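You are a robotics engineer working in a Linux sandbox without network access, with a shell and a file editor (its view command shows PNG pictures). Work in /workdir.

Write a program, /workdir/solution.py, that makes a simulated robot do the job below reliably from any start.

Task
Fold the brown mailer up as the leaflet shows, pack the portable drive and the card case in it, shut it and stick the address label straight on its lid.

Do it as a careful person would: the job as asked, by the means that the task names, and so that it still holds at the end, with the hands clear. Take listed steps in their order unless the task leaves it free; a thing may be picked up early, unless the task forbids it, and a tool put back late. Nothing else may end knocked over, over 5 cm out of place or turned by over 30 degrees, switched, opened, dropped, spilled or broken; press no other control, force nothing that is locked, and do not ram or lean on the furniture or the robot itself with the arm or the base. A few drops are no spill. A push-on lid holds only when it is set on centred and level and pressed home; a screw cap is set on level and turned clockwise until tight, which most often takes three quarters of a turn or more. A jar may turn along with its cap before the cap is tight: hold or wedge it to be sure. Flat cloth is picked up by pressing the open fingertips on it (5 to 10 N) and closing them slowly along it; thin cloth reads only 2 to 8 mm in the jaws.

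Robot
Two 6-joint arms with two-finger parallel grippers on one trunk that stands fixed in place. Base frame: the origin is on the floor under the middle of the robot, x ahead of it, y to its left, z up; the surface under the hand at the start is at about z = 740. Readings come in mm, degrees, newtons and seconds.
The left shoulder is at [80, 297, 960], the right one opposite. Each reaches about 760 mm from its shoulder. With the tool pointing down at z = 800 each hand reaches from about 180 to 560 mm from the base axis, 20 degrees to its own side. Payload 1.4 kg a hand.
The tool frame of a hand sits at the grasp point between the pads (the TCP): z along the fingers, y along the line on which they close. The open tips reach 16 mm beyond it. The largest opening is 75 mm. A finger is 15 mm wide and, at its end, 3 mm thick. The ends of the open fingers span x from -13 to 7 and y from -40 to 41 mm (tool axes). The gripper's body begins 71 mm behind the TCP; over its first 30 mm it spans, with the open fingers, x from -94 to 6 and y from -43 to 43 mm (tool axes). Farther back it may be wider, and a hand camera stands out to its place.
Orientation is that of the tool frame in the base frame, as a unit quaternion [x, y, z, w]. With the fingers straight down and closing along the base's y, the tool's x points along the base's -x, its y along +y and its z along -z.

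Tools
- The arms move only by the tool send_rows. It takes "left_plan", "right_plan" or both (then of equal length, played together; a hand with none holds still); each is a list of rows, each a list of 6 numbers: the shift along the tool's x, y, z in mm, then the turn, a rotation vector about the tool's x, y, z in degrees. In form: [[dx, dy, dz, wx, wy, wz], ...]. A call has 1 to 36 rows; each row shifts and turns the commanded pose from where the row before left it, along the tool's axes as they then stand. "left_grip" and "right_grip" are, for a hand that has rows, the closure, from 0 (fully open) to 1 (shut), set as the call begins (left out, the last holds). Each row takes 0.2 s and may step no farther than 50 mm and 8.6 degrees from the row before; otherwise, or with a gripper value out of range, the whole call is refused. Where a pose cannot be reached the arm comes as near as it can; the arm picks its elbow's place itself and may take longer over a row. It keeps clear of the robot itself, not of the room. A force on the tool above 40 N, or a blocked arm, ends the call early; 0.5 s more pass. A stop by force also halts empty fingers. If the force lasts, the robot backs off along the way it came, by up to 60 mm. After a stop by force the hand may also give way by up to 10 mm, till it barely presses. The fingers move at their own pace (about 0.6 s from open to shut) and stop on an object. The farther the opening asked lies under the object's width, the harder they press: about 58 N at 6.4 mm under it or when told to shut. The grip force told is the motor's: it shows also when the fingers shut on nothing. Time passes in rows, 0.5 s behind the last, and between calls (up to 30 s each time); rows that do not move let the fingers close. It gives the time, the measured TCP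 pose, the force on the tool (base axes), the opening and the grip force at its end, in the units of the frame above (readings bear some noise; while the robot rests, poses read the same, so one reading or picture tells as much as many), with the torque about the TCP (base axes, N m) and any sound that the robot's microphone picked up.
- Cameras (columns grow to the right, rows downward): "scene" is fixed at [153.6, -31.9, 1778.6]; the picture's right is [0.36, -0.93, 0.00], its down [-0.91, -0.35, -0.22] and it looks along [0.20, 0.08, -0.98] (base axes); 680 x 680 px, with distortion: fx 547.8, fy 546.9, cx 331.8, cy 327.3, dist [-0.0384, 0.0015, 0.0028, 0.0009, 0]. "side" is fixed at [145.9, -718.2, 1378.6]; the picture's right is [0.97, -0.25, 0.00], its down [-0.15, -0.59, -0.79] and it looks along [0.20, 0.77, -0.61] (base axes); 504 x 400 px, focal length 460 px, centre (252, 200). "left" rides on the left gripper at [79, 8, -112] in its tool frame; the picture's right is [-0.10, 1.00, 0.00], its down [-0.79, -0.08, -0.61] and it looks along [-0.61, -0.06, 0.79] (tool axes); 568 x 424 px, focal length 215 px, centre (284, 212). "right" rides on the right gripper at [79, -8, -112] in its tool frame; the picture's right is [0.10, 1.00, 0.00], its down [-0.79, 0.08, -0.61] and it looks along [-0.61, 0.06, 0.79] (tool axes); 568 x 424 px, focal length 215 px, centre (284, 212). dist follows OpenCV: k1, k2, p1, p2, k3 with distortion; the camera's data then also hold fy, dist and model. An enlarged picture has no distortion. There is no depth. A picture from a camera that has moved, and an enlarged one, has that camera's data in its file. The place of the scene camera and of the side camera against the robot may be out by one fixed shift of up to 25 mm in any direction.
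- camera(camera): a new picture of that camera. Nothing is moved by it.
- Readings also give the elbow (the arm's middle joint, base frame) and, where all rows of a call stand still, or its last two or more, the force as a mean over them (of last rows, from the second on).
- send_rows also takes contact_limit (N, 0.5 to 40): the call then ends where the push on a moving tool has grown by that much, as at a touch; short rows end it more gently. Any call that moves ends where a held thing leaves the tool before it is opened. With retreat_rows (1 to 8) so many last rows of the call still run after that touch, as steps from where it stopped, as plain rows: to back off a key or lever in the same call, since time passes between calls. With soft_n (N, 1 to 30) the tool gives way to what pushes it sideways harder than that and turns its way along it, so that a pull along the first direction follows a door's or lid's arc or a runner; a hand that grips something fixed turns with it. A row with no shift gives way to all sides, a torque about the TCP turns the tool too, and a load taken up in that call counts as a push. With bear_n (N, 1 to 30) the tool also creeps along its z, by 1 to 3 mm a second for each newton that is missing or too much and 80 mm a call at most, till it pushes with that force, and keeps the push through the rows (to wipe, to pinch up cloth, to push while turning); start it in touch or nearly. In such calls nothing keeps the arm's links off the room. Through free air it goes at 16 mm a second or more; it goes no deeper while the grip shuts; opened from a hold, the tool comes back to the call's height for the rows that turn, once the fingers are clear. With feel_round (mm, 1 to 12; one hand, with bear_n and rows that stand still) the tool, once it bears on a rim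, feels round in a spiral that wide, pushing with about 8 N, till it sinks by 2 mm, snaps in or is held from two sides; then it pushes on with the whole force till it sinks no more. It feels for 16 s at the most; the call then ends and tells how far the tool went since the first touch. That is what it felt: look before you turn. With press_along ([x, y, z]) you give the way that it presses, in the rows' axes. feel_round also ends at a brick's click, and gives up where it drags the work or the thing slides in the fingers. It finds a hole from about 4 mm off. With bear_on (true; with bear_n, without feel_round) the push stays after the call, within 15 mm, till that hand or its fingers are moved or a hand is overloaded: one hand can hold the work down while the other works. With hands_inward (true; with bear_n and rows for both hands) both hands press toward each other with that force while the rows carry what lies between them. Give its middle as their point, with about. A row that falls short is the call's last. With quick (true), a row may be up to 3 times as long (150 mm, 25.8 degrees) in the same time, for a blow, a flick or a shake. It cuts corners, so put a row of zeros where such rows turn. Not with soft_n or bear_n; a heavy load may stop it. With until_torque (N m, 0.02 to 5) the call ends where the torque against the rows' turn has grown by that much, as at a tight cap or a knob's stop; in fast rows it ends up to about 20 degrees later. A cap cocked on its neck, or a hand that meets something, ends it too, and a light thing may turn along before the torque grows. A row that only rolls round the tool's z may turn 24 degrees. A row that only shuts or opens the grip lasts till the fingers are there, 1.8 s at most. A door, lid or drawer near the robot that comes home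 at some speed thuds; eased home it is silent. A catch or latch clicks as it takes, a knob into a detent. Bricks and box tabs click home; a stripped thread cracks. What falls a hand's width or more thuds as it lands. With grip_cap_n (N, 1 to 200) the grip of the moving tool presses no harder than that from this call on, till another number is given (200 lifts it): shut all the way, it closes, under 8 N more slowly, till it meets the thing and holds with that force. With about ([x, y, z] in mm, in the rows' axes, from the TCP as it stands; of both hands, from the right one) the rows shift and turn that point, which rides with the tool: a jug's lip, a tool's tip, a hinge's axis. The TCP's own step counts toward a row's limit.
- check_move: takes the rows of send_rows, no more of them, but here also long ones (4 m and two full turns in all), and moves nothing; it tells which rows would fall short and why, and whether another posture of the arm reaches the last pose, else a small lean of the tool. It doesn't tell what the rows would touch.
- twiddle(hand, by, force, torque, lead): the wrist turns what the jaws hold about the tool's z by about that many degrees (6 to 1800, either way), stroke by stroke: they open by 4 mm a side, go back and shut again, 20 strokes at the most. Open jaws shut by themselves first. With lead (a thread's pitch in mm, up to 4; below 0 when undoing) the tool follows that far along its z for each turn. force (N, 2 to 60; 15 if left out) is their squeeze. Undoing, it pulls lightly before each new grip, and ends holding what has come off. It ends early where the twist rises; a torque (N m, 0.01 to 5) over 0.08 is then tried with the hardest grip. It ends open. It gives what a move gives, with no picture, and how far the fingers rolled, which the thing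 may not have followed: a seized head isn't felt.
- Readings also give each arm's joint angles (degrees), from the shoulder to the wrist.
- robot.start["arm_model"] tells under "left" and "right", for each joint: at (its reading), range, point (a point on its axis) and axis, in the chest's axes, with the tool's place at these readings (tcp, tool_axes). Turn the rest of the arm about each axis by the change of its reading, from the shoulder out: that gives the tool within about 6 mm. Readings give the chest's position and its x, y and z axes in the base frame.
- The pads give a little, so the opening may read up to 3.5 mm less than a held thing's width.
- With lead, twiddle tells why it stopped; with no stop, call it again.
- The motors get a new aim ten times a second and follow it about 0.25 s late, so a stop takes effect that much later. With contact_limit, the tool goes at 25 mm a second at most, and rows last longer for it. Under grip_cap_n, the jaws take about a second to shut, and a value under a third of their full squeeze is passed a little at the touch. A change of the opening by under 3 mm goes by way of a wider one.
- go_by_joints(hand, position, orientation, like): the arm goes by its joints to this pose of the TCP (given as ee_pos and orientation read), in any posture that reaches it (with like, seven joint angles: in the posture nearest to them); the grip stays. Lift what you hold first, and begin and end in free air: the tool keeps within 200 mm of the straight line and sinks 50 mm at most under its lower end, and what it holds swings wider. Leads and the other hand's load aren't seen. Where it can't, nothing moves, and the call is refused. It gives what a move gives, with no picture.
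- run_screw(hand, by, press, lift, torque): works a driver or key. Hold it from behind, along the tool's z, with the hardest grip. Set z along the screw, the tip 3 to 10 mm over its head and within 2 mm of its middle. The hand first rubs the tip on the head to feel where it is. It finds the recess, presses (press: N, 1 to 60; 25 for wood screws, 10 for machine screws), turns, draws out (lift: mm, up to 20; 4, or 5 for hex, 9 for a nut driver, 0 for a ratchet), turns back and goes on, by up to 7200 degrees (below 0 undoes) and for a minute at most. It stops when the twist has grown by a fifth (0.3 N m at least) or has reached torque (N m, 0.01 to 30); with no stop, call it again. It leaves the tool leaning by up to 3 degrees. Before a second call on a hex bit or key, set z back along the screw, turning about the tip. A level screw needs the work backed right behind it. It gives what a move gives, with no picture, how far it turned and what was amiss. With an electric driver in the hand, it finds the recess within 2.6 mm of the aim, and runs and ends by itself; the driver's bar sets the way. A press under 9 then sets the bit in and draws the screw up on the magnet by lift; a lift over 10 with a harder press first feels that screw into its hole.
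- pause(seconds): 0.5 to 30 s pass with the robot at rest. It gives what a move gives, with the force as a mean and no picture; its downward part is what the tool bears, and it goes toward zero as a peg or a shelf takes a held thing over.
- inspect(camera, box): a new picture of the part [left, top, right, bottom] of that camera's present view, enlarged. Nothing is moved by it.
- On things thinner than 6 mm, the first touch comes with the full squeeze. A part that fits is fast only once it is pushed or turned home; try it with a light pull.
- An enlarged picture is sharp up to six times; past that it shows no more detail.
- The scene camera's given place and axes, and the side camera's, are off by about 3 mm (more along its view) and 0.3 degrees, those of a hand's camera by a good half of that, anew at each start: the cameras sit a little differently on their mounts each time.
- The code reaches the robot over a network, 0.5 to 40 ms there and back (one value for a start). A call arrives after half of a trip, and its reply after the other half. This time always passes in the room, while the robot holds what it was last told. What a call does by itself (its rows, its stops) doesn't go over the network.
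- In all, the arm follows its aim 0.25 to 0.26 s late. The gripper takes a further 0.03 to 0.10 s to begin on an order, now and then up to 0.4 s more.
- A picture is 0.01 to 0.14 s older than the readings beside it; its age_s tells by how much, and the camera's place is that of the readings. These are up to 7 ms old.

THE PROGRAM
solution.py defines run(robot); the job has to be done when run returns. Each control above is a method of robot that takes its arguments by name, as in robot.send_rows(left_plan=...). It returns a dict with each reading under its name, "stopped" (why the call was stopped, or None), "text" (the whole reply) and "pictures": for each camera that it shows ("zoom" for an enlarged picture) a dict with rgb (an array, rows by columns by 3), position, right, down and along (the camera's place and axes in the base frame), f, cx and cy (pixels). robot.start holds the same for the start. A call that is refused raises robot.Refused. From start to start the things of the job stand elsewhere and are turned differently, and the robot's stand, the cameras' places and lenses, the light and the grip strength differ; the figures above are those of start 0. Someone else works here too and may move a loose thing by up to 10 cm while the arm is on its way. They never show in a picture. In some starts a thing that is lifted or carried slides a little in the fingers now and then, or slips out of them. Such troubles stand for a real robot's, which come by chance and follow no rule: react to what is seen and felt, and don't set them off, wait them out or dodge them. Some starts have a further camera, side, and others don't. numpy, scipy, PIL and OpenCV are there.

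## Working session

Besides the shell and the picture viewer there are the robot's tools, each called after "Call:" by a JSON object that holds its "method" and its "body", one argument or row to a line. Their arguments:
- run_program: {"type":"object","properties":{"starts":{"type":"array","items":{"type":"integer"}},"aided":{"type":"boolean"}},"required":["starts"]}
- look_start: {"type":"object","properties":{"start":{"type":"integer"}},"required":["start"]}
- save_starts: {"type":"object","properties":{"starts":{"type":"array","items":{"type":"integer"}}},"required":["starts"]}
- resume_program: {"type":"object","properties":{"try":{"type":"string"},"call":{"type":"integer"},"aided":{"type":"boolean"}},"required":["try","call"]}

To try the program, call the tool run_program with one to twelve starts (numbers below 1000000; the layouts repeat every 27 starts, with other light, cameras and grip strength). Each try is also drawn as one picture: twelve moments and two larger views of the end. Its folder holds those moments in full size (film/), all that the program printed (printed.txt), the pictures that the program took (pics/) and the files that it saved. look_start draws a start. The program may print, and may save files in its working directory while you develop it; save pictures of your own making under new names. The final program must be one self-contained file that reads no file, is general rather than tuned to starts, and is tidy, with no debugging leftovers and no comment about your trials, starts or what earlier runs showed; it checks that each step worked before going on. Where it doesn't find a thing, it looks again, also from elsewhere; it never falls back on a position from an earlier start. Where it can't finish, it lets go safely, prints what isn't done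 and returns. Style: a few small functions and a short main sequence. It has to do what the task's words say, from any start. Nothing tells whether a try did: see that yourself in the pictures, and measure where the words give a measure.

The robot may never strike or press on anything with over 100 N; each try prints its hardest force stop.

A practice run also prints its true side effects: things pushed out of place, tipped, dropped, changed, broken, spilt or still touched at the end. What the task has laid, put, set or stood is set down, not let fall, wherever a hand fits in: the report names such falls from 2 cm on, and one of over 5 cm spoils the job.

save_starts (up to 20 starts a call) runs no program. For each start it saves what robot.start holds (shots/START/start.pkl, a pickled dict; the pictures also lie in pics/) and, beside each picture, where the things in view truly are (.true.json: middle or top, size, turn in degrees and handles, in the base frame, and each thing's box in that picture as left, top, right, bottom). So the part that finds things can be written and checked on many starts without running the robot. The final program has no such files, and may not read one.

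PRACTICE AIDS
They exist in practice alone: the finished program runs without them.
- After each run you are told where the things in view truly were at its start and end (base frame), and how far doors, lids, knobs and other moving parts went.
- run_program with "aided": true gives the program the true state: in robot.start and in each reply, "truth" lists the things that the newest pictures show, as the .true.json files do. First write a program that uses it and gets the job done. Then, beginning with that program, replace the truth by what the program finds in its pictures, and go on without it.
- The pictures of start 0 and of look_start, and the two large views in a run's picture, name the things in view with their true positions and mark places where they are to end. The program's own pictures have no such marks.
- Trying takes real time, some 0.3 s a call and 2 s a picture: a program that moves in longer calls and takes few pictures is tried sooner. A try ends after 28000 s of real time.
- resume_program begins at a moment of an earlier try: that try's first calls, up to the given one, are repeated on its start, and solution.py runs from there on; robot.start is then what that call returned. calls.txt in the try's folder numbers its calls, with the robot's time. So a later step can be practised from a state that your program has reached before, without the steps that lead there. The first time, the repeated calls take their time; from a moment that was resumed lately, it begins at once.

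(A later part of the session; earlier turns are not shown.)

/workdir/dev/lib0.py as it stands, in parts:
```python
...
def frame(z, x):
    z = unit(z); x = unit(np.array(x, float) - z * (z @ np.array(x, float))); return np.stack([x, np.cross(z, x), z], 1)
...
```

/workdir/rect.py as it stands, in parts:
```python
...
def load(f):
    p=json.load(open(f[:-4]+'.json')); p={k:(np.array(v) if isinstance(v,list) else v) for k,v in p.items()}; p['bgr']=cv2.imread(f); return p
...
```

View /workdir/m.png

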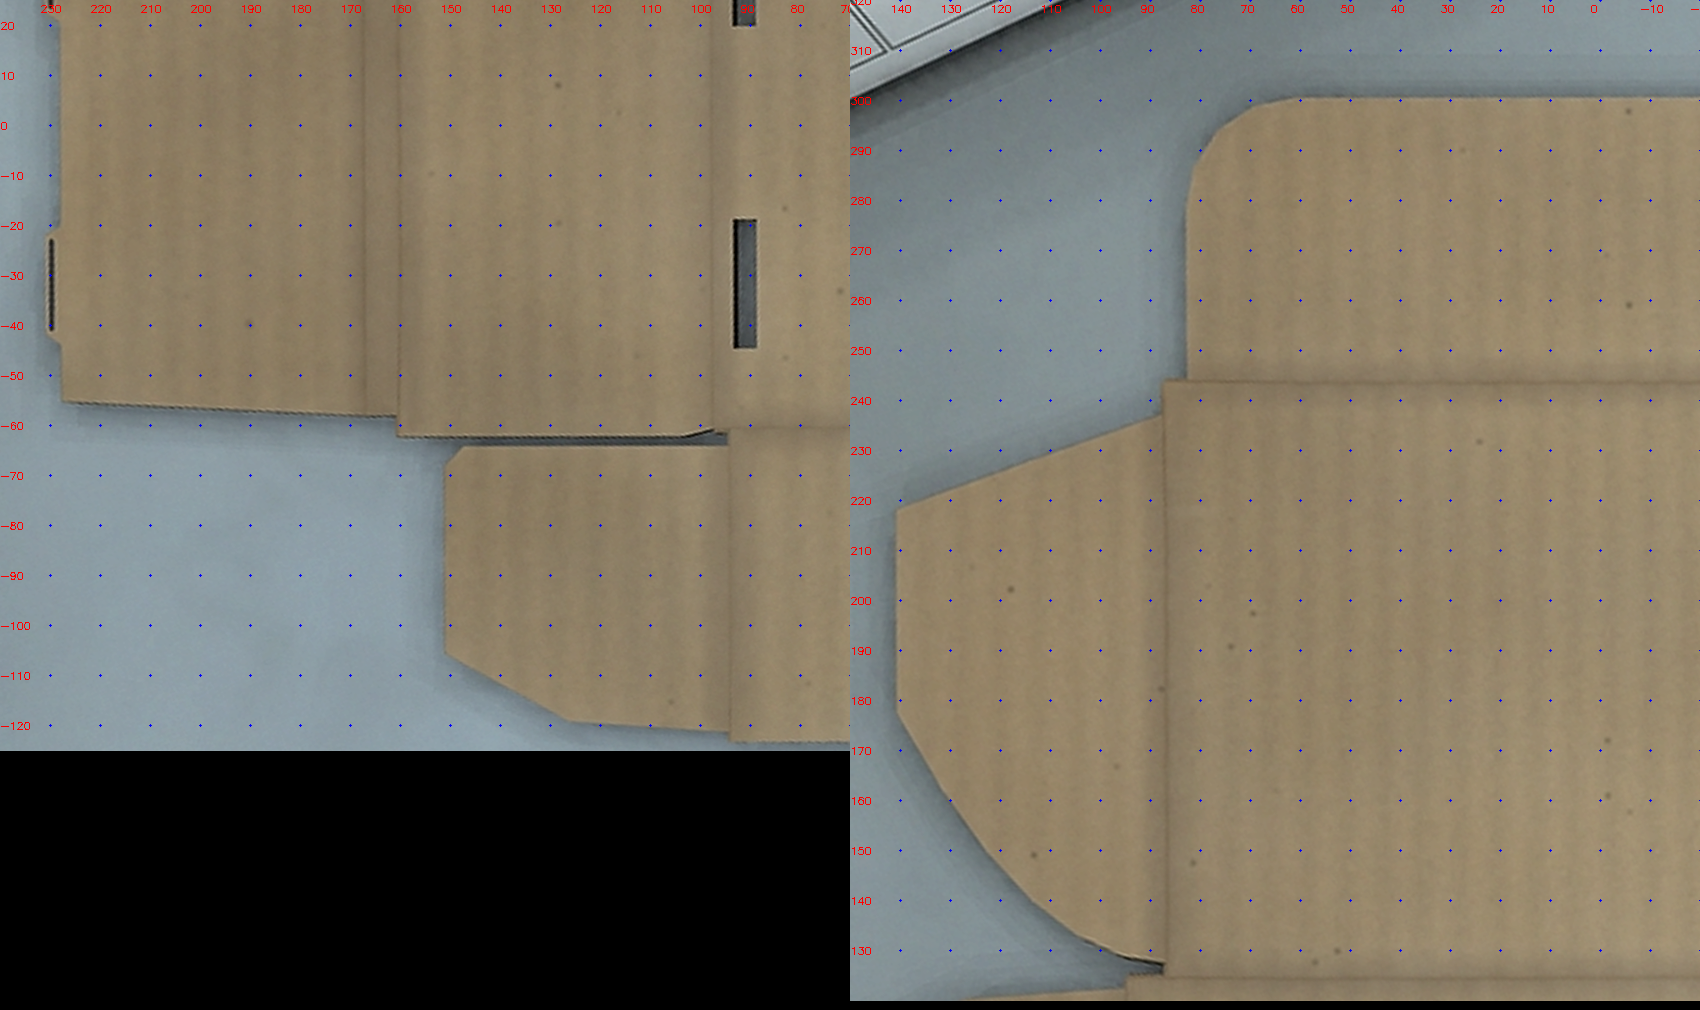

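```bash
cd /workdir; cat > dev/a_geom.py <<'E'
"""Folds a roll-end mailer, packs it, shuts it and labels it. Units: mm, degrees, newtons."""
import cv2
import numpy as np
from scipy.spatial.transform import Rotation

# ---------------------------------------------------------------- frames

X, Y, Z = np.eye(3)
TABLE = 740.0
SIDE = {"left": 1, "right": -1}
HAND = {1: "left", -1: "right"}
DOWN = np.diag([-1.0, 1.0, -1.0])


def vec(*values):
    return np.array(values, float)


def unit(v):
    return v / np.maximum(np.linalg.norm(v, axis=-1, keepdims=True), 1e-9)


def sind(a):
    return np.sin(np.radians(a))


def cosd(a):
    return np.cos(np.radians(a))


def wrap(a, period=360.0):
    return (a + period / 2) % period - period / 2


def turn(vector):
    """Rotation matrix of a rotation vector."""
    return cv2.Rodrigues(np.radians(np.asarray(vector, float)))[0]


def turn_of(R):
    return np.degrees(Rotation.from_matrix(R[:3, :3]).as_rotvec())


def pose(p=(0, 0, 0), R=np.eye(3)):
    T = np.eye(4)
    T[:3, :3], T[:3, 3] = R, p
    return T


def inv(T):
    return pose(-T[:3, :3].T @ T[:3, 3], T[:3, :3].T)


def apply(T, points):
    return np.asarray(points, float) @ T[:3, :3].T + T[:3, 3]


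def about(point, vector):
    R = turn(vector)
    return pose(point - R @ point, R)


def on_table(x, y, heading):
    return pose((x, y, TABLE), turn(Z * heading))


def heading_of(T):
    return np.degrees(np.arctan2(T[1, 0], T[0, 0]))


# ---------------------------------------------------------------- the mailer's pattern
# Mailer frame: origin under the middle of the floor, x toward the lid, y to the left, z up.

HALF = 1.25
DEPTH, WIDTH, HEIGHT = 61.5, 98.3, 63.0
EAR, WING, LID = 95.0, 87.2, 120.0


def mirrored(half):
    return half + [(x, -y) for x, y in half[::-1]]


def pattern():
    """Each panel's parent, a point on its crease, the crease's axis and its outline when flat."""
    panels = {
        "floor": (None, (0, 0), X, mirrored([(-DEPTH, WIDTH), (DEPTH, WIDTH)])),
        "front": ("floor", (-DEPTH, 0), Y,
                  mirrored([(-113, 0.1), (-116, 7.5), (-123.7, 10.5), (-123.7, EAR), (-DEPTH, EAR)])),
        "back": ("floor", (DEPTH, 0), -Y, mirrored([(DEPTH, EAR), (124.6, EAR)])),
        "lid": ("back", (124.6, 0), -Y, mirrored([(124.6, WING), (244.6, WING)])),
        "flap": ("lid", (244.6, 0), -Y,
                 mirrored([(244.6, 83), (279, 83), (287.5, 81.3), (294.6, 76.6), (299.3, 69.4), (301, 61)])),
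    }
    ear = [(64.5, EAR), (64.5, 147.5), (68.3, 151.5), (106, 151.5), (119.5, 126), (121.7, EAR)]
    wing = [(127.5, WING), (128.6, 95), (133, 104.5), (140, 114), (150, 123), (162, 131.5), (178, 141.2),
            (218.6, 141.2), (238, WING)]

    def strip(*half):
        return list(half) + [(-x, y) for x, y in half[::-1]]

    sided = {
        "front ear": ("front", EAR, [(-x, y) for x, y in ear]),
        "back ear": ("back", EAR, ear),
        "wing": ("lid", WING, wing),
        "outer": ("floor", WIDTH, strip((61, WIDTH), (62.7, 104), (62.7, 161.3))),
        "top": ("outer", 161.3, strip((58.5, 161.3), (58.3, 168))),
        "inner": ("top", 168, strip((58.3, 168), (55.3, 228.3), (44, 228.3), (42, 231.5), (22, 231.5), (20, 228.3))),
    }
    for s in (1, -1):
        for name, (parent, crease, outline) in sided.items():
            panels[name, s] = (parent if parent in panels else (parent, s), (0, s * crease), s * X,
                               [(x, s * y) for x, y in outline])
    return {name: (parent, vec(*crease, HALF), axis, np.array([(x, y, HALF) for x, y in outline]))
            for name, (parent, crease, axis, outline) in panels.items()}


PANELS = pattern()


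def folded(angles):
    """Pose of each panel in the mailer frame for these crease angles."""
    poses = {None: np.eye(4)}
    for name, (parent, crease, axis, _) in PANELS.items():
        poses[name] = poses[parent] @ about(crease, axis * angles.get(name, 0.0))
    return poses


def inside(outline, points):
    a, b = outline[:, None, :2], np.roll(outline, 1, 0)[:, None, :2]
    x, y = points[:, 0], points[:, 1]
    spans = (a[..., 1] > y) != (b[..., 1] > y)
    cut = a[..., 0] + (y - a[..., 1]) * (b[..., 0] - a[..., 0]) / (b[..., 1] - a[..., 1] + 1e-12)
    return (spans & (x < cut)).sum(0) % 2 == 1


def rim_samples(outline, spacing=5.0):
    """Points along an outline, and the outward direction at each."""
    ahead = np.roll(outline, -1, 0)
    sense = np.sign(np.cross(outline, ahead)[:, 2].sum())
    points, outward = [], []
    for a, b in zip(outline, ahead):
        n = int(np.linalg.norm(b - a) / spacing)
        points += [a + (b - a) * (i + 0.5) / n for i in range(n)]
        outward += [sense * np.cross(unit(b - a), Z)] * n
    return np.array(points), np.array(outward)


RIMS = {name: rim_samples(panel[3]) for name, panel in PANELS.items()}


def covered(poses, eye, points, before=np.inf, skip=None):
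    """Which rays from the eye through the points meet a panel (with before: that far ahead of the point)."""
    hit = np.zeros(len(points), bool)
    reach = np.linalg.norm(points - eye, axis=1)
    for name, panel in PANELS.items():
        if name != skip:
            T = inv(poses[name])
            e, p = apply(T, eye), apply(T, points)
            t = (HALF - e[2]) / (p[:, 2] - e[2] + 1e-9)
            near = (t > 0) & (((1 - t) * reach > before) | np.isinf(before))
            hit |= near & inside(panel[3], e + t[:, None] * (p - e))
    return hit


E
cat > dev/b_see.py <<'E'
# ---------------------------------------------------------------- pictures

class View:
    """A picture with its camera; self.T places the camera in the base frame."""

    def __init__(self, picture):
        self.rgb = picture["rgb"]
        axes = np.stack([picture["right"], picture["down"], picture["along"]], 1)
        self.T = pose(picture["position"], Rotation.from_matrix(axes).as_matrix())
        self.f = vec(picture["f"], picture.get("fy", picture["f"]))
        self.centre = vec(picture["cx"], picture["cy"]) - 0.5
        self.dist = picture.get("dist", np.zeros(5))
        self.log = np.log(cv2.GaussianBlur(self.rgb.astype(np.float32), (0, 0), 0.7) + 6)
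        self.warmth = self.log[..., 0] - self.log[..., 2]
        self.clear = np.ones(self.rgb.shape[:2], np.float32)

    def pixels(self, seen):
        """Pixels of points given in the camera's own frame."""
        x, y = (seen[..., i] / np.maximum(seen[..., 2], 1.0) for i in (0, 1))
        k1, k2, p1, p2, k3 = self.dist
        r = np.minimum(x * x + y * y, 2.0)
        gain = 1 + k1 * r + k2 * r ** 2 + k3 * r ** 3
        bent = [x * gain + 2 * p1 * x * y + p2 * (r + 2 * x * x), y * gain + p1 * (r + 2 * y * y) + 2 * p2 * x * y]
        return np.stack(bent, -1) * self.f + self.centre

    def project(self, points):
        return self.pixels(apply(inv(self.T), points))

    def sample(self, image, pixels):
        grid = np.clip(pixels, -1e4, 1e4).astype(np.float32)
        return cv2.remap(image, grid[..., 0], grid[..., 1], cv2.INTER_LINEAR, borderValue=0)


def outline_points(angles, eye):
    """The points of the mailer's outline as seen from the eye: (panel, points when flat, outward directions)."""
    poses, parts = folded(angles), []
    for name, (points, outward) in RIMS.items():
        T = poses[name]
        rays = unit(points - apply(inv(T), eye))
        across = unit(np.cross(rays, np.cross(Z, outward)))
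        across *= np.sign(np.sum(across * outward, 1))[:, None]
        edge = points + HALF * np.sign(across[:, 2:]) * Z
        free = ~covered(poses, eye, apply(T, edge + 4 * across))
        free &= covered(poses, eye, apply(T, edge - 4 * across))
        if free.any():
            parts.append((name, edge[free], across[free]))
    return parts


def place_parts(parts, angles, offset=0.0):
    poses = folded(angles)
    return np.vstack([apply(poses[name], edge + offset * across) for name, edge, across in parts])


def find_edges(view, at, normal, span):
    """Along each normal: how far off the step from card to no card lies, and whether there is one."""
    steps = np.arange(-span - 2, span + 2.01, 0.5)
    line = at[:, None] + steps[:, None] * normal[:, None]
    profile = view.sample(view.warmth, line)
    drop = profile[:, :-8] - profile[:, 8:]
    drop[(drop > 1.3)] = 0
    best = np.argmax(drop * (1 - 0.3 * np.abs(steps[4:-4]) / span), 1)
    rows = np.arange(len(at))[:, None]
    window = profile[rows, best[:, None] + np.arange(9)]
    slope = np.maximum(window[:, :-1] - window[:, 1:], 0) ** 2 + 1e-12
    shift = steps[best] + 0.25 + 0.5 * (slope @ np.arange(8)) / slope.sum(1)
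    visible = view.sample(view.clear, line).min(1) > 0.99
    return shift, visible & (drop[rows[:, 0], best] > 0.2), visible


def fit_outline(views, model, sigma, spans=(12, 6, 3, 2), start=None):
    """Fits model(x) -> (the mailer's pose in each camera, crease angles) to the outline; x has a prior of 0 +- sigma.

    Returns x, its covariance and the share of the outline in view that was found where the model has it."""
    sigma = np.asarray(sigma, float)
    x = np.zeros(len(sigma)) if start is None else np.array(start, float)
    for span in spans:
        places, angles = model(x)
        matches, in_view, found = [], 0, []
        for i, (view, T) in enumerate(zip(views, places)):
            parts = outline_points(angles, inv(T)[:3, 3])
            at = view.pixels(apply(T, place_parts(parts, angles)))
            normal = unit(view.pixels(apply(T, place_parts(parts, angles, 1.0))) - at)
            shift, good, visible = find_edges(view, at, normal, span)
            matches.append((view, parts, good, normal, np.sum(at * normal, 1) + shift))
            in_view += visible.sum()

        def misses(y):
            places, angles = model(y)
            return np.concatenate([(np.sum(v.pixels(apply(T, place_parts(parts, angles))) * normal, 1) - aim)[good]
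                                   for (v, parts, good, normal, aim), T in zip(matches, places)])

        miss = misses(x)
        J = np.stack([(misses(x + 0.1 * d) - miss) / 0.1 for d in np.eye(len(x))], 1)
        step = np.zeros(len(x))
        for scale in (span / 2, span / 3, span / 4, span / 4):
            weight = 0.2 / (1 + ((miss + J @ step) / scale) ** 2) ** 2
            information = J.T @ (weight[:, None] * J) + np.diag(sigma ** -2)
            step = -np.linalg.solve(information, J.T @ (weight * miss) + x / sigma ** 2)
        x = x + step
    return x, np.linalg.inv(information), np.sum(np.abs(miss + J @ step) < 1.2) / max(in_view, 20)


E
cat > dev/util.py <<'E'
import json,glob,pickle,sys,os
np.set_printoptions(precision=1, suppress=True, linewidth=200)
def loadpic(f):
    p=json.load(open(f[:-4]+'.json')); p={k:(np.array(v) if isinstance(v,list) else v) for k,v in p.items()}; p['rgb']=cv2.imread(f)[...,::-1].copy(); return p
def true_box(things):
    seen={t['name']:t for t in things}
    m=seen['brown mailer']; a=m['yaw']+90; A=[];B=[]
    return on_table(*m['centre'][:2],a)
def shot_truth(s):
    th=[]
    for f in glob.glob(f'/workdir/shots/{s}/pics/*.true.json'): th+=json.load(open(f))['things']
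    seen={t['name']:t for t in th}
    C={'back wall':(93.2,0),'front wall':(-92.7,0),'lid':(184.5,0)}
    for s_,n in ((1,'left '),(-1,'right ')):
        C.update({n+'back ear':(91.7,122.5*s_),n+'front ear':(-91.7,122.5*s_),n+'inner wall':(0,199.1*s_),n+'outer wall':(0,130*s_),n+'wall top':(0,164.9*s_),n+'lid wing':(185.8,110.2*s_)})
    A=[(0,0)];B=[seen['brown mailer']['centre'][:2]]
    for k,v in C.items():
        if 'brown mailer '+k in seen: A.append(v);B.append(seen['brown mailer '+k]['centre'][:2])
    A=np.array(A,float);B=np.array(B);a=A-A.mean(0);b=B-B.mean(0)
    h=np.degrees(np.arctan2(np.sum(a[:,0]*b[:,1]-a[:,1]*b[:,0]),np.sum(a*b)))
    c=B.mean(0)-turn(Z*h)[:2,:2]@A.mean(0)
    return on_table(*c,h),seen
def draw(view,T,angles,im=None,col=(0,255,0),scale=1):
    im=cv2.resize(view.rgb[...,::-1].copy(),None,fx=scale,fy=scale,interpolation=cv2.INTER_CUBIC) if im is None else im
    poses=folded(angles)
    for n,p in PANELS.items():
        q=(view.pixels(apply(T@poses[n],p[3]))+.5)*scale-.5
        cv2.polylines(im,[(np.clip(q,-5000,5000)*16).astype(np.int32)],True,col,1,cv2.LINE_AA,4)
    return im
def tile(ims,cols,out='/workdir/m.png'):
    h=max(i.shape[0] for i in ims); w=max(i.shape[1] for i in ims)
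    M=np.zeros(((len(ims)+cols-1)//cols*h,cols*w,3),np.uint8)
    for k,i in enumerate(ims): M[k//cols*h:k//cols*h+i.shape[0],k%cols*w:k%cols*w+i.shape[1]]=i
    cv2.imwrite(out,M)
E
cat > t.py <<'E'
for f in ('a_geom','b_see','util'): exec(open(f'/workdir/dev/{f}.py').read())
import time
ims=[]
for s in range(16):
    B,_=shot_truth(s); d=pickle.load(open(f'shots/{s}/start.pkl','rb'))
    for h in ('left','right'):
        v=View(d['pictures'][h]); tcp=np.array(d[h+'_ee_pos'])
        v.clear[185:]=0; v.clear[185:270,:110]=1; v.clear[185:270,450:]=1; v.clear[185:270,240:330]=1
        model=lambda x:([inv(pose(x[:3])@about(tcp,x[3:])@v.T)@B],{})
        t=time.time(); x,C,q=fit_outline([v],model,[6,6,6,3,3,3],(20,14,8,4,3,2))
        if q>0.2: print(s,h,x,np.sqrt(np.diag(C)),round(q,2),round(time.time()-t,2))
        if h=='right' and s<4: ims.append(draw(v,model(x)[0][0],{},draw(v,model(x*0)[0][0],{},col=(0,0,255))))
tile(ims,2)
E
python3 t.py
```

```text
0 left [-2.3 -1.6 -2.7  0.4 -2.6  2.8] [2.1 1.5 2.  0.3 0.5 0.2] 0.98 0.17
0 right [-3.3  2.8  1.5  0.5 -0.6  2.3] [1.4 1.8 1.3 0.3 0.3 0.1] 0.98 0.17
1 left [-0.1  1.7 -0.5  0.2 -0.2  4. ] [3.6 3.  4.6 0.4 0.5 0.4] 0.95 0.18
1 right [ 2.  -2.6 -3.2 -1.5 -0.2  1.2] [1.9 2.9 1.8 0.5 0.4 0.2] 0.97 0.18
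2 left [-1.  -3.3 -3.7 -1.3 -1.9 -1.5] [1.9 1.6 1.8 0.3 0.4 0.2] 0.97 0.18
2 right [-1.9 -0.6 -0.9  0.5  0.2  4.1] [2.8 2.1 4.7 0.6 0.5 0.2] 0.96 0.18
3 left [ 0.6  0.7 -1.5  1.1 -1.3 -0.2] [4.7 5.2 5.2 0.7 0.6 0.5] 0.93 0.18
3 right [-1.2 -3.9 -1.1 -3.9  0.3  3.2] [1.8 2.2 1.9 0.4 0.4 0.2] 0.98 0.18
4 left [-0.7  0.3 -3.1  0.9  0.7  1.9] [2.1 2.  2.5 0.3 0.5 0.2] 0.95 0.17
4 right [-0.1  0.1  0.5 -0.2 -1.3 -2.2] [1.5 2.5 1.1 0.4 0.4 0.2] 0.98 0.18
5 left [ 2.   8.5 -5.3  2.6  1.6 -2.5] [1.8 1.2 1.4 0.3 0.4 0.1] 0.98 0.18
5 right [ 0.5  0.6 -3.2 -2.1 -2.3  0.8] [1.8 2.6 1.1 0.4 0.3 0.1] 0.91 0.18
6 left [-3.2 -2.3 -3.4 -0.1 -1.9 -3.4] [1.4 1.4 1.3 0.3 0.3 0.1] 0.97 0.18
6 right [-2.5  0.1 -1.7  0.4 -1.3  1.3] [1.9 2.3 1.3 0.4 0.4 0.1] 0.99 0.18
7 left [-1.4  6.6 -1.7  3.8  3.6 -3.2] [2.4 1.4 1.8 0.3 0.6 0.2] 0.97 0.18
7 right [-0.7  2.  -2.4  0.3 -2.5 -1.3] [2.  2.1 1.  0.4 0.5 0.1] 0.96 0.18
8 left [ 0.8 -0.5 -0.2  1.1  1.7  3.5] [4.8 3.7 5.2 0.5 0.5 0.5] 0.95 0.18
8 right [ 0.7 -1.2 -1.6 -1.5  2.1  2.2] [3.2 3.6 2.9 0.7 0.7 0.3] 0.98 0.18
9 left [ 0.1  0.2 -3.9 -1.3 -1.  -0.2] [2.  2.5 2.3 0.5 0.5 0.3] 0.96 0.18
9 right [ 2.2 -1.  -2.8 -0.3 -0.5 -0.2] [2.  1.2 2.  0.3 0.5 0.2] 0.97 0.18
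10 left [ 0.5 -4.2 -0.4 -1.1  1.7  2.1] [3.5 2.7 4.7 0.4 0.5 0.3] 0.97 0.18
10 right [-1.2  3.4 -2.9  0.4 -2.1  0.5] [2.  3.  1.9 0.5 0.5 0.2] 0.98 0.18
11 left [ 1.   7.7 -6.6  3.1  2.2 -0.7] [1.7 1.1 1.7 0.2 0.4 0.2] 0.97 0.17
11 right [-0.9 -1.1 -0.2  0.4  0.8 -1.2] [1.5 2.1 1.5 0.4 0.4 0.2] 0.97 0.18
12 left [-1.5 -5.2 -1.3 -1.  -2.5  1.4] [1.7 1.5 2.2 0.3 0.4 0.2] 0.97 0.18
12 right [ 0.6 -0.8 -1.1  0.8 -0.9  0.7] [1.5 2.5 1.3 0.5 0.4 0.2] 0.97 0.18
13 left [ 4.1  9.8 -4.5  3.2  3.1 -1. ] [1.9 1.4 2.  0.3 0.4 0.2] 0.98 0.18
13 right [-0.  -0.5 -0.6 -1.7 -1.8  2.1] [1.7 1.7 1.6 0.3 0.5 0.2] 0.98 0.18
14 left [ 2.2  1.7 -3.1  0.1  2.3  1.3] [1.8 1.4 2.1 0.3 0.5 0.2] 0.97 0.18
14 right [-1.  -1.6 -1.2  0.7  1.9  0.3] [1.9 1.8 2.3 0.3 0.5 0.2] 0.97 0.18
15 left [ 0.2 -7.3 -0.1 -3.   0.7 -0.7] [3.  2.3 4.5 0.4 0.4 0.2] 0.97 0.18
15 right [-3.9  2.4 -2.5  0.7 -1.5  1.6] [1.5 3.4 1.8 0.5 0.3 0.2] 0.96 0.18
```

View /workdir/m.png

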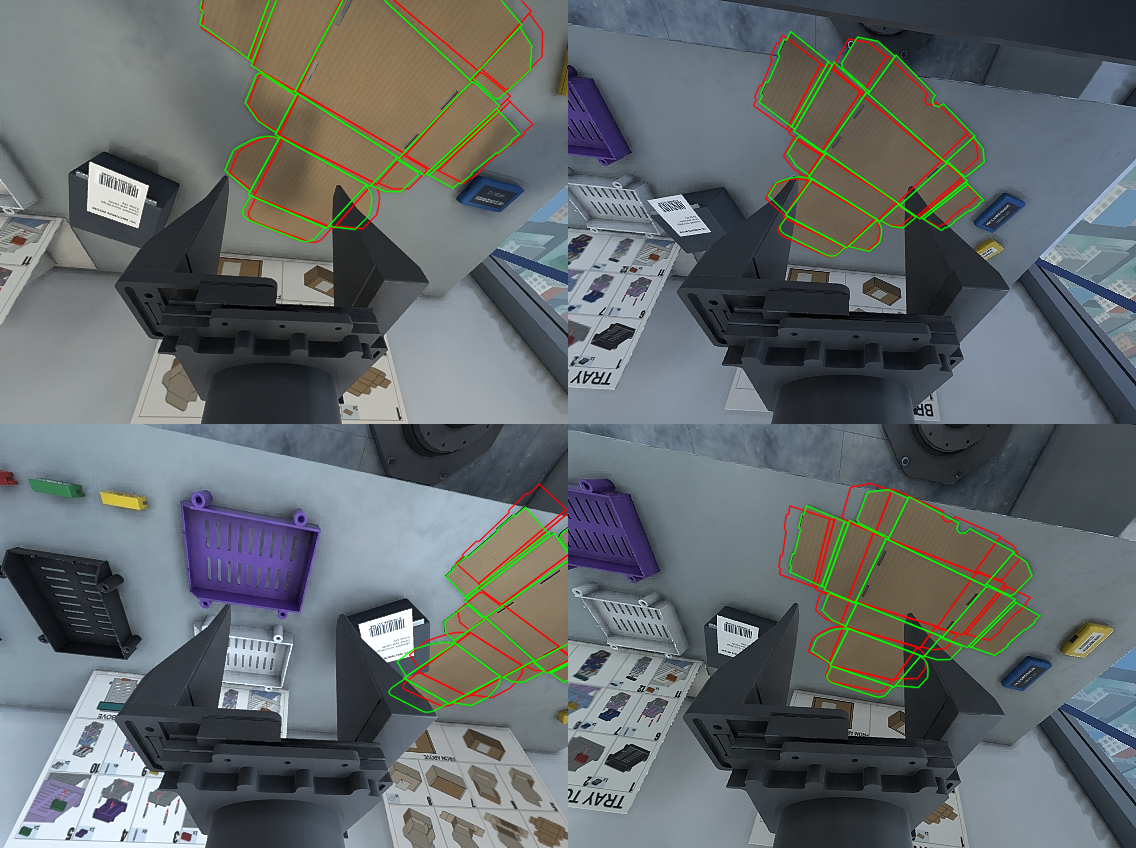

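```bash
cd /workdir && ls -la . dev runs && cat dev/a_geom.py dev/b_see.py
```

```text
.:
total 2680
drwxr-xr-x  7 agent agent    4096 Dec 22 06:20 .
drwxr-xr-x 22 root  root     4096 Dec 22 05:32 ..
drwxr-xr-x  2 agent agent    4096 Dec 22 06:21 dev
-rw-r--r--  1 agent agent    1127 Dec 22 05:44 geo.py
-rw-r--r--  1 agent agent 1490106 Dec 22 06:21 m.png
-rw-r--r--  1 agent agent 1184899 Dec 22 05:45 m2.png
-rw-r--r--  1 agent agent     701 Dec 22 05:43 mont.py
drwxr-xr-x  2 agent agent    4096 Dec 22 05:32 pics
-rw-r--r--  1 agent agent    1507 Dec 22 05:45 rect.py
drwxr-xr-x 15 agent agent    4096 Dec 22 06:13 runs
drwxr-xr-x 42 agent agent    4096 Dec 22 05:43 shots
-rw-r--r--  1 agent agent     439 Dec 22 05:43 show.py
-rw-r--r--  1 agent agent    5430 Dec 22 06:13 solution.py
drwxr-xr-x  3 agent agent    4096 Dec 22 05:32 start0
-rw-r--r--  1 agent agent     745 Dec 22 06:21 t.py
-rw-r--r--  1 agent agent     769 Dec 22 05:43 tab.py

dev:
total 60
drwxr-xr-x 2 agent agent 4096 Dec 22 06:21 .
drwxr-xr-x 7 agent agent 4096 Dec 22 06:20 ..
-rw-r--r-- 1 agent agent 5439 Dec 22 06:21 a_geom.py
-rw-r--r-- 1 agent agent 5079 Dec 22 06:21 b_see.py
-rw-r--r-- 1 agent agent  618 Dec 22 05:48 e1.py
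-rw-r--r-- 1 agent agent 1038 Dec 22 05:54 e2.py
-rw-r--r-- 1 agent agent 1902 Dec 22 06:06 e3.py
-rw-r--r-- 1 agent agent  806 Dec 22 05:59 e3b.py
-rw-r--r-- 1 agent agent 1210 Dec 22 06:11 e4.py
-rw-r--r-- 1 agent agent 1218 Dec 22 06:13 e5.py
-rw-r--r-- 1 agent agent 4212 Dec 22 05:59 lib0.py
-rw-r--r-- 1 agent agent 1974 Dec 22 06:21 util.py

runs:
total 60
drwxr-xr-x 15 agent agent 4096 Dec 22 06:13 .
drwxr-xr-x  7 agent agent 4096 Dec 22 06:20 ..
drwxr-xr-x  4 agent agent 4096 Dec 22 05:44 003_start0
drwxr-xr-x  4 agent agent 4096 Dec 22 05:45 004_start2
drwxr-xr-x  4 agent agent 4096 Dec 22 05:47 005_start10
drwxr-xr-x  4 agent agent 4096 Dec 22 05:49 006_start10
drwxr-xr-x  4 agent agent 4096 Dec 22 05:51 007_start10
drwxr-xr-x  4 agent agent 4096 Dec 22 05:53 008_start10
drwxr-xr-x  4 agent agent 4096 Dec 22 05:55 009_start10
drwxr-xr-x  4 agent agent 4096 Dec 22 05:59 010_start10
drwxr-xr-x  4 agent agent 4096 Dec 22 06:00 011_start10
drwxr-xr-x  4 agent agent 4096 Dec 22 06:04 012_start10
drwxr-xr-x  4 agent agent 4096 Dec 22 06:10 013_start14
drwxr-xr-x  4 agent agent 4096 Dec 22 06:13 014_start10
drwxr-xr-x  4 agent agent 4096 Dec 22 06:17 015_start10
"""Folds a roll-end mailer, packs it, shuts it and labels it. Units: mm, degrees, newtons."""
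import cv2
import numpy as np
from scipy.spatial.transform import Rotation

# ---------------------------------------------------------------- frames

X, Y, Z = np.eye(3)
TABLE = 740.0
SIDE = {"left": 1, "right": -1}
HAND = {1: "left", -1: "right"}
DOWN = np.diag([-1.0, 1.0, -1.0])


def vec(*values):
    return np.array(values, float)


def unit(v):
    return v / np.maximum(np.linalg.norm(v, axis=-1, keepdims=True), 1e-9)


def sind(a):
    return np.sin(np.radians(a))


def cosd(a):
    return np.cos(np.radians(a))


def wrap(a, period=360.0):
    return (a + period / 2) % period - period / 2


def turn(vector):
    """Rotation matrix of a rotation vector."""
    return cv2.Rodrigues(np.radians(np.asarray(vector, float)))[0]


def turn_of(R):
    return np.degrees(Rotation.from_matrix(R[:3, :3]).as_rotvec())


def pose(p=(0, 0, 0), R=np.eye(3)):
    T = np.eye(4)
    T[:3, :3], T[:3, 3] = R, p
    return T


def inv(T):
    return pose(-T[:3, :3].T @ T[:3, 3], T[:3, :3].T)


def apply(T, points):
    return np.asarray(points, float) @ T[:3, :3].T + T[:3, 3]


def about(point, vector):
    R = turn(vector)
    return pose(point - R @ point, R)


def on_table(x, y, heading):
    return pose((x, y, TABLE), turn(Z * heading))


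def heading_of(T):
    return np.degrees(np.arctan2(T[1, 0], T[0, 0]))


# ---------------------------------------------------------------- the mailer's pattern
# Mailer frame: origin under the middle of the floor, x toward the lid, y to the left, z up.

HALF = 1.25
DEPTH, WIDTH, HEIGHT = 61.5, 98.3, 63.0
EAR, WING, LID = 95.0, 87.2, 120.0


def mirrored(half):
    return half + [(x, -y) for x, y in half[::-1]]


def pattern():
    """Each panel's parent, a point on its crease, the crease's axis and its outline when flat."""
    panels = {
        "floor": (None, (0, 0), X, mirrored([(-DEPTH, WIDTH), (DEPTH, WIDTH)])),
        "front": ("floor", (-DEPTH, 0), Y,
                  mirrored([(-113, 0.1), (-116, 7.5), (-123.7, 10.5), (-123.7, EAR), (-DEPTH, EAR)])),
        "back": ("floor", (DEPTH, 0), -Y, mirrored([(DEPTH, EAR), (124.6, EAR)])),
        "lid": ("back", (124.6, 0), -Y, mirrored([(124.6, WING), (244.6, WING)])),
        "flap": ("lid", (244.6, 0), -Y,
                 mirrored([(244.6, 83), (279, 83), (287.5, 81.3), (294.6, 76.6), (299.3, 69.4), (301, 61)])),
    }
    ear = [(64.5, EAR), (64.5, 147.5), (68.3, 151.5), (106, 151.5), (119.5, 126), (121.7, EAR)]
    wing = [(127.5, WING), (128.6, 95), (133, 104.5), (140, 114), (150, 123), (162, 131.5), (178, 141.2),
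            (218.6, 141.2), (238, WING)]

    def strip(*half):
        return list(half) + [(-x, y) for x, y in half[::-1]]

    sided = {
        "front ear": ("front", EAR, [(-x, y) for x, y in ear]),
        "back ear": ("back", EAR, ear),
        "wing": ("lid", WING, wing),
        "outer": ("floor", WIDTH, strip((61, WIDTH), (62.7, 104), (62.7, 161.3))),
        "top": ("outer", 161.3, strip((58.5, 161.3), (58.3, 168))),
        "inner": ("top", 168, strip((58.3, 168), (55.3, 228.3), (44, 228.3), (42, 231.5), (22, 231.5), (20, 228.3))),
    }
    for s in (1, -1):
        for name, (parent, crease, outline) in sided.items():
            panels[name, s] = (parent if parent in panels else (parent, s), (0, s * crease), s * X,
                               [(x, s * y) for x, y in outline])
    return {name: (parent, vec(*crease, HALF), axis, np.array([(x, y, HALF) for x, y in outline]))
            for name, (parent, crease, axis, outline) in panels.items()}


PANELS = pattern()


def folded(angles):
    """Pose of each panel in the mailer frame for these crease angles."""
    poses = {None: np.eye(4)}
    for name, (parent, crease, axis, _) in PANELS.items():
        poses[name] = poses[parent] @ about(crease, axis * angles.get(name, 0.0))
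    return poses


def inside(outline, points):
    a, b = outline[:, None, :2], np.roll(outline, 1, 0)[:, None, :2]
    x, y = points[:, 0], points[:, 1]
    spans = (a[..., 1] > y) != (b[..., 1] > y)
    cut = a[..., 0] + (y - a[..., 1]) * (b[..., 0] - a[..., 0]) / (b[..., 1] - a[..., 1] + 1e-12)
    return (spans & (x < cut)).sum(0) % 2 == 1


def rim_samples(outline, spacing=5.0):
    """Points along an outline, and the outward direction at each."""
    ahead = np.roll(outline, -1, 0)
    sense = np.sign(np.cross(outline, ahead)[:, 2].sum())
    points, outward = [], []
    for a, b in zip(outline, ahead):
        n = int(np.linalg.norm(b - a) / spacing)
        points += [a + (b - a) * (i + 0.5) / n for i in range(n)]
        outward += [sense * np.cross(unit(b - a), Z)] * n
    return np.array(points), np.array(outward)


RIMS = {name: rim_samples(panel[3]) for name, panel in PANELS.items()}


def covered(poses, eye, points, before=np.inf, skip=None):
    """Which rays from the eye through the points meet a panel (with before: that far ahead of the point)."""
    hit = np.zeros(len(points), bool)
    reach = np.linalg.norm(points - eye, axis=1)
    for name, panel in PANELS.items():
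        if name != skip:
            T = inv(poses[name])
            e, p = apply(T, eye), apply(T, points)
            t = (HALF - e[2]) / (p[:, 2] - e[2] + 1e-9)
            near = (t > 0) & (((1 - t) * reach > before) | np.isinf(before))
            hit |= near & inside(panel[3], e + t[:, None] * (p - e))
    return hit


# ---------------------------------------------------------------- pictures

class View:
    """A picture with its camera; self.T places the camera in the base frame."""

    def __init__(self, picture):
        self.rgb = picture["rgb"]
        axes = np.stack([picture["right"], picture["down"], picture["along"]], 1)
        self.T = pose(picture["position"], Rotation.from_matrix(axes).as_matrix())
        self.f = vec(picture["f"], picture.get("fy", picture["f"]))
        self.centre = vec(picture["cx"], picture["cy"]) - 0.5
        self.dist = picture.get("dist", np.zeros(5))
        self.log = np.log(cv2.GaussianBlur(self.rgb.astype(np.float32), (0, 0), 0.7) + 6)
        self.warmth = self.log[..., 0] - self.log[..., 2]
        self.clear = np.ones(self.rgb.shape[:2], np.float32)

    def pixels(self, seen):
        """Pixels of points given in the camera's own frame."""
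        x, y = (seen[..., i] / np.maximum(seen[..., 2], 1.0) for i in (0, 1))
        k1, k2, p1, p2, k3 = self.dist
        r = np.minimum(x * x + y * y, 2.0)
        gain = 1 + k1 * r + k2 * r ** 2 + k3 * r ** 3
        bent = [x * gain + 2 * p1 * x * y + p2 * (r + 2 * x * x), y * gain + p1 * (r + 2 * y * y) + 2 * p2 * x * y]
        return np.stack(bent, -1) * self.f + self.centre

    def project(self, points):
        return self.pixels(apply(inv(self.T), points))

    def sample(self, image, pixels):
        grid = np.clip(pixels, -1e4, 1e4).astype(np.float32)
        return cv2.remap(image, grid[..., 0], grid[..., 1], cv2.INTER_LINEAR, borderValue=0)


def outline_points(angles, eye):
    """The points of the mailer's outline as seen from the eye: (panel, points when flat, outward directions)."""
    poses, parts = folded(angles), []
    for name, (points, outward) in RIMS.items():
        T = poses[name]
        rays = unit(points - apply(inv(T), eye))
        across = unit(np.cross(rays, np.cross(Z, outward)))
        across *= np.sign(np.sum(across * outward, 1))[:, None]
        edge = points + HALF * np.sign(across[:, 2:]) * Z
        free = ~covered(poses, eye, apply(T, edge + 4 * across))
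        free &= covered(poses, eye, apply(T, edge - 4 * across))
        if free.any():
            parts.append((name, edge[free], across[free]))
    return parts


def place_parts(parts, angles, offset=0.0):
    poses = folded(angles)
    return np.vstack([apply(poses[name], edge + offset * across) for name, edge, across in parts])


def find_edges(view, at, normal, span):
    """Along each normal: how far off the step from card to no card lies, and whether there is one."""
    steps = np.arange(-span - 2, span + 2.01, 0.5)
    line = at[:, None] + steps[:, None] * normal[:, None]
    profile = view.sample(view.warmth, line)
    drop = profile[:, :-8] - profile[:, 8:]
    drop[(drop > 1.3)] = 0
    best = np.argmax(drop * (1 - 0.3 * np.abs(steps[4:-4]) / span), 1)
    rows = np.arange(len(at))[:, None]
    window = profile[rows, best[:, None] + np.arange(9)]
    slope = np.maximum(window[:, :-1] - window[:, 1:], 0) ** 2 + 1e-12
    shift = steps[best] + 0.25 + 0.5 * (slope @ np.arange(8)) / slope.sum(1)
    visible = view.sample(view.clear, line).min(1) > 0.99
    return shift, visible & (drop[rows[:, 0], best] > 0.2), visible


def fit_outline(views, model, sigma, spans=(12, 6, 3, 2), start=None):
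    """Fits model(x) -> (the mailer's pose in each camera, crease angles) to the outline; x has a prior of 0 +- sigma.

    Returns x, its covariance and the share of the outline in view that was found where the model has it."""
    sigma = np.asarray(sigma, float)
    x = np.zeros(len(sigma)) if start is None else np.array(start, float)
    for span in spans:
        places, angles = model(x)
        matches, in_view, found = [], 0, []
        for i, (view, T) in enumerate(zip(views, places)):
            parts = outline_points(angles, inv(T)[:3, 3])
            at = view.pixels(apply(T, place_parts(parts, angles)))
            normal = unit(view.pixels(apply(T, place_parts(parts, angles, 1.0))) - at)
            shift, good, visible = find_edges(view, at, normal, span)
            matches.append((view, parts, good, normal, np.sum(at * normal, 1) + shift))
            in_view += visible.sum()

        def misses(y):
            places, angles = model(y)
            return np.concatenate([(np.sum(v.pixels(apply(T, place_parts(parts, angles))) * normal, 1) - aim)[good]
                                   for (v, parts, good, normal, aim), T in zip(matches, places)])

        miss = misses(x)
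        J = np.stack([(misses(x + 0.1 * d) - miss) / 0.1 for d in np.eye(len(x))], 1)
        step = np.zeros(len(x))
        for scale in (span / 2, span / 3, span / 4, span / 4):
            weight = 0.2 / (1 + ((miss + J @ step) / scale) ** 2) ** 2
            information = J.T @ (weight[:, None] * J) + np.diag(sigma ** -2)
            step = -np.linalg.solve(information, J.T @ (weight * miss) + x / sigma ** 2)
        x = x + step
    return x, np.linalg.inv(information), np.sum(np.abs(miss + J @ step) < 1.2) / max(in_view, 20)
```

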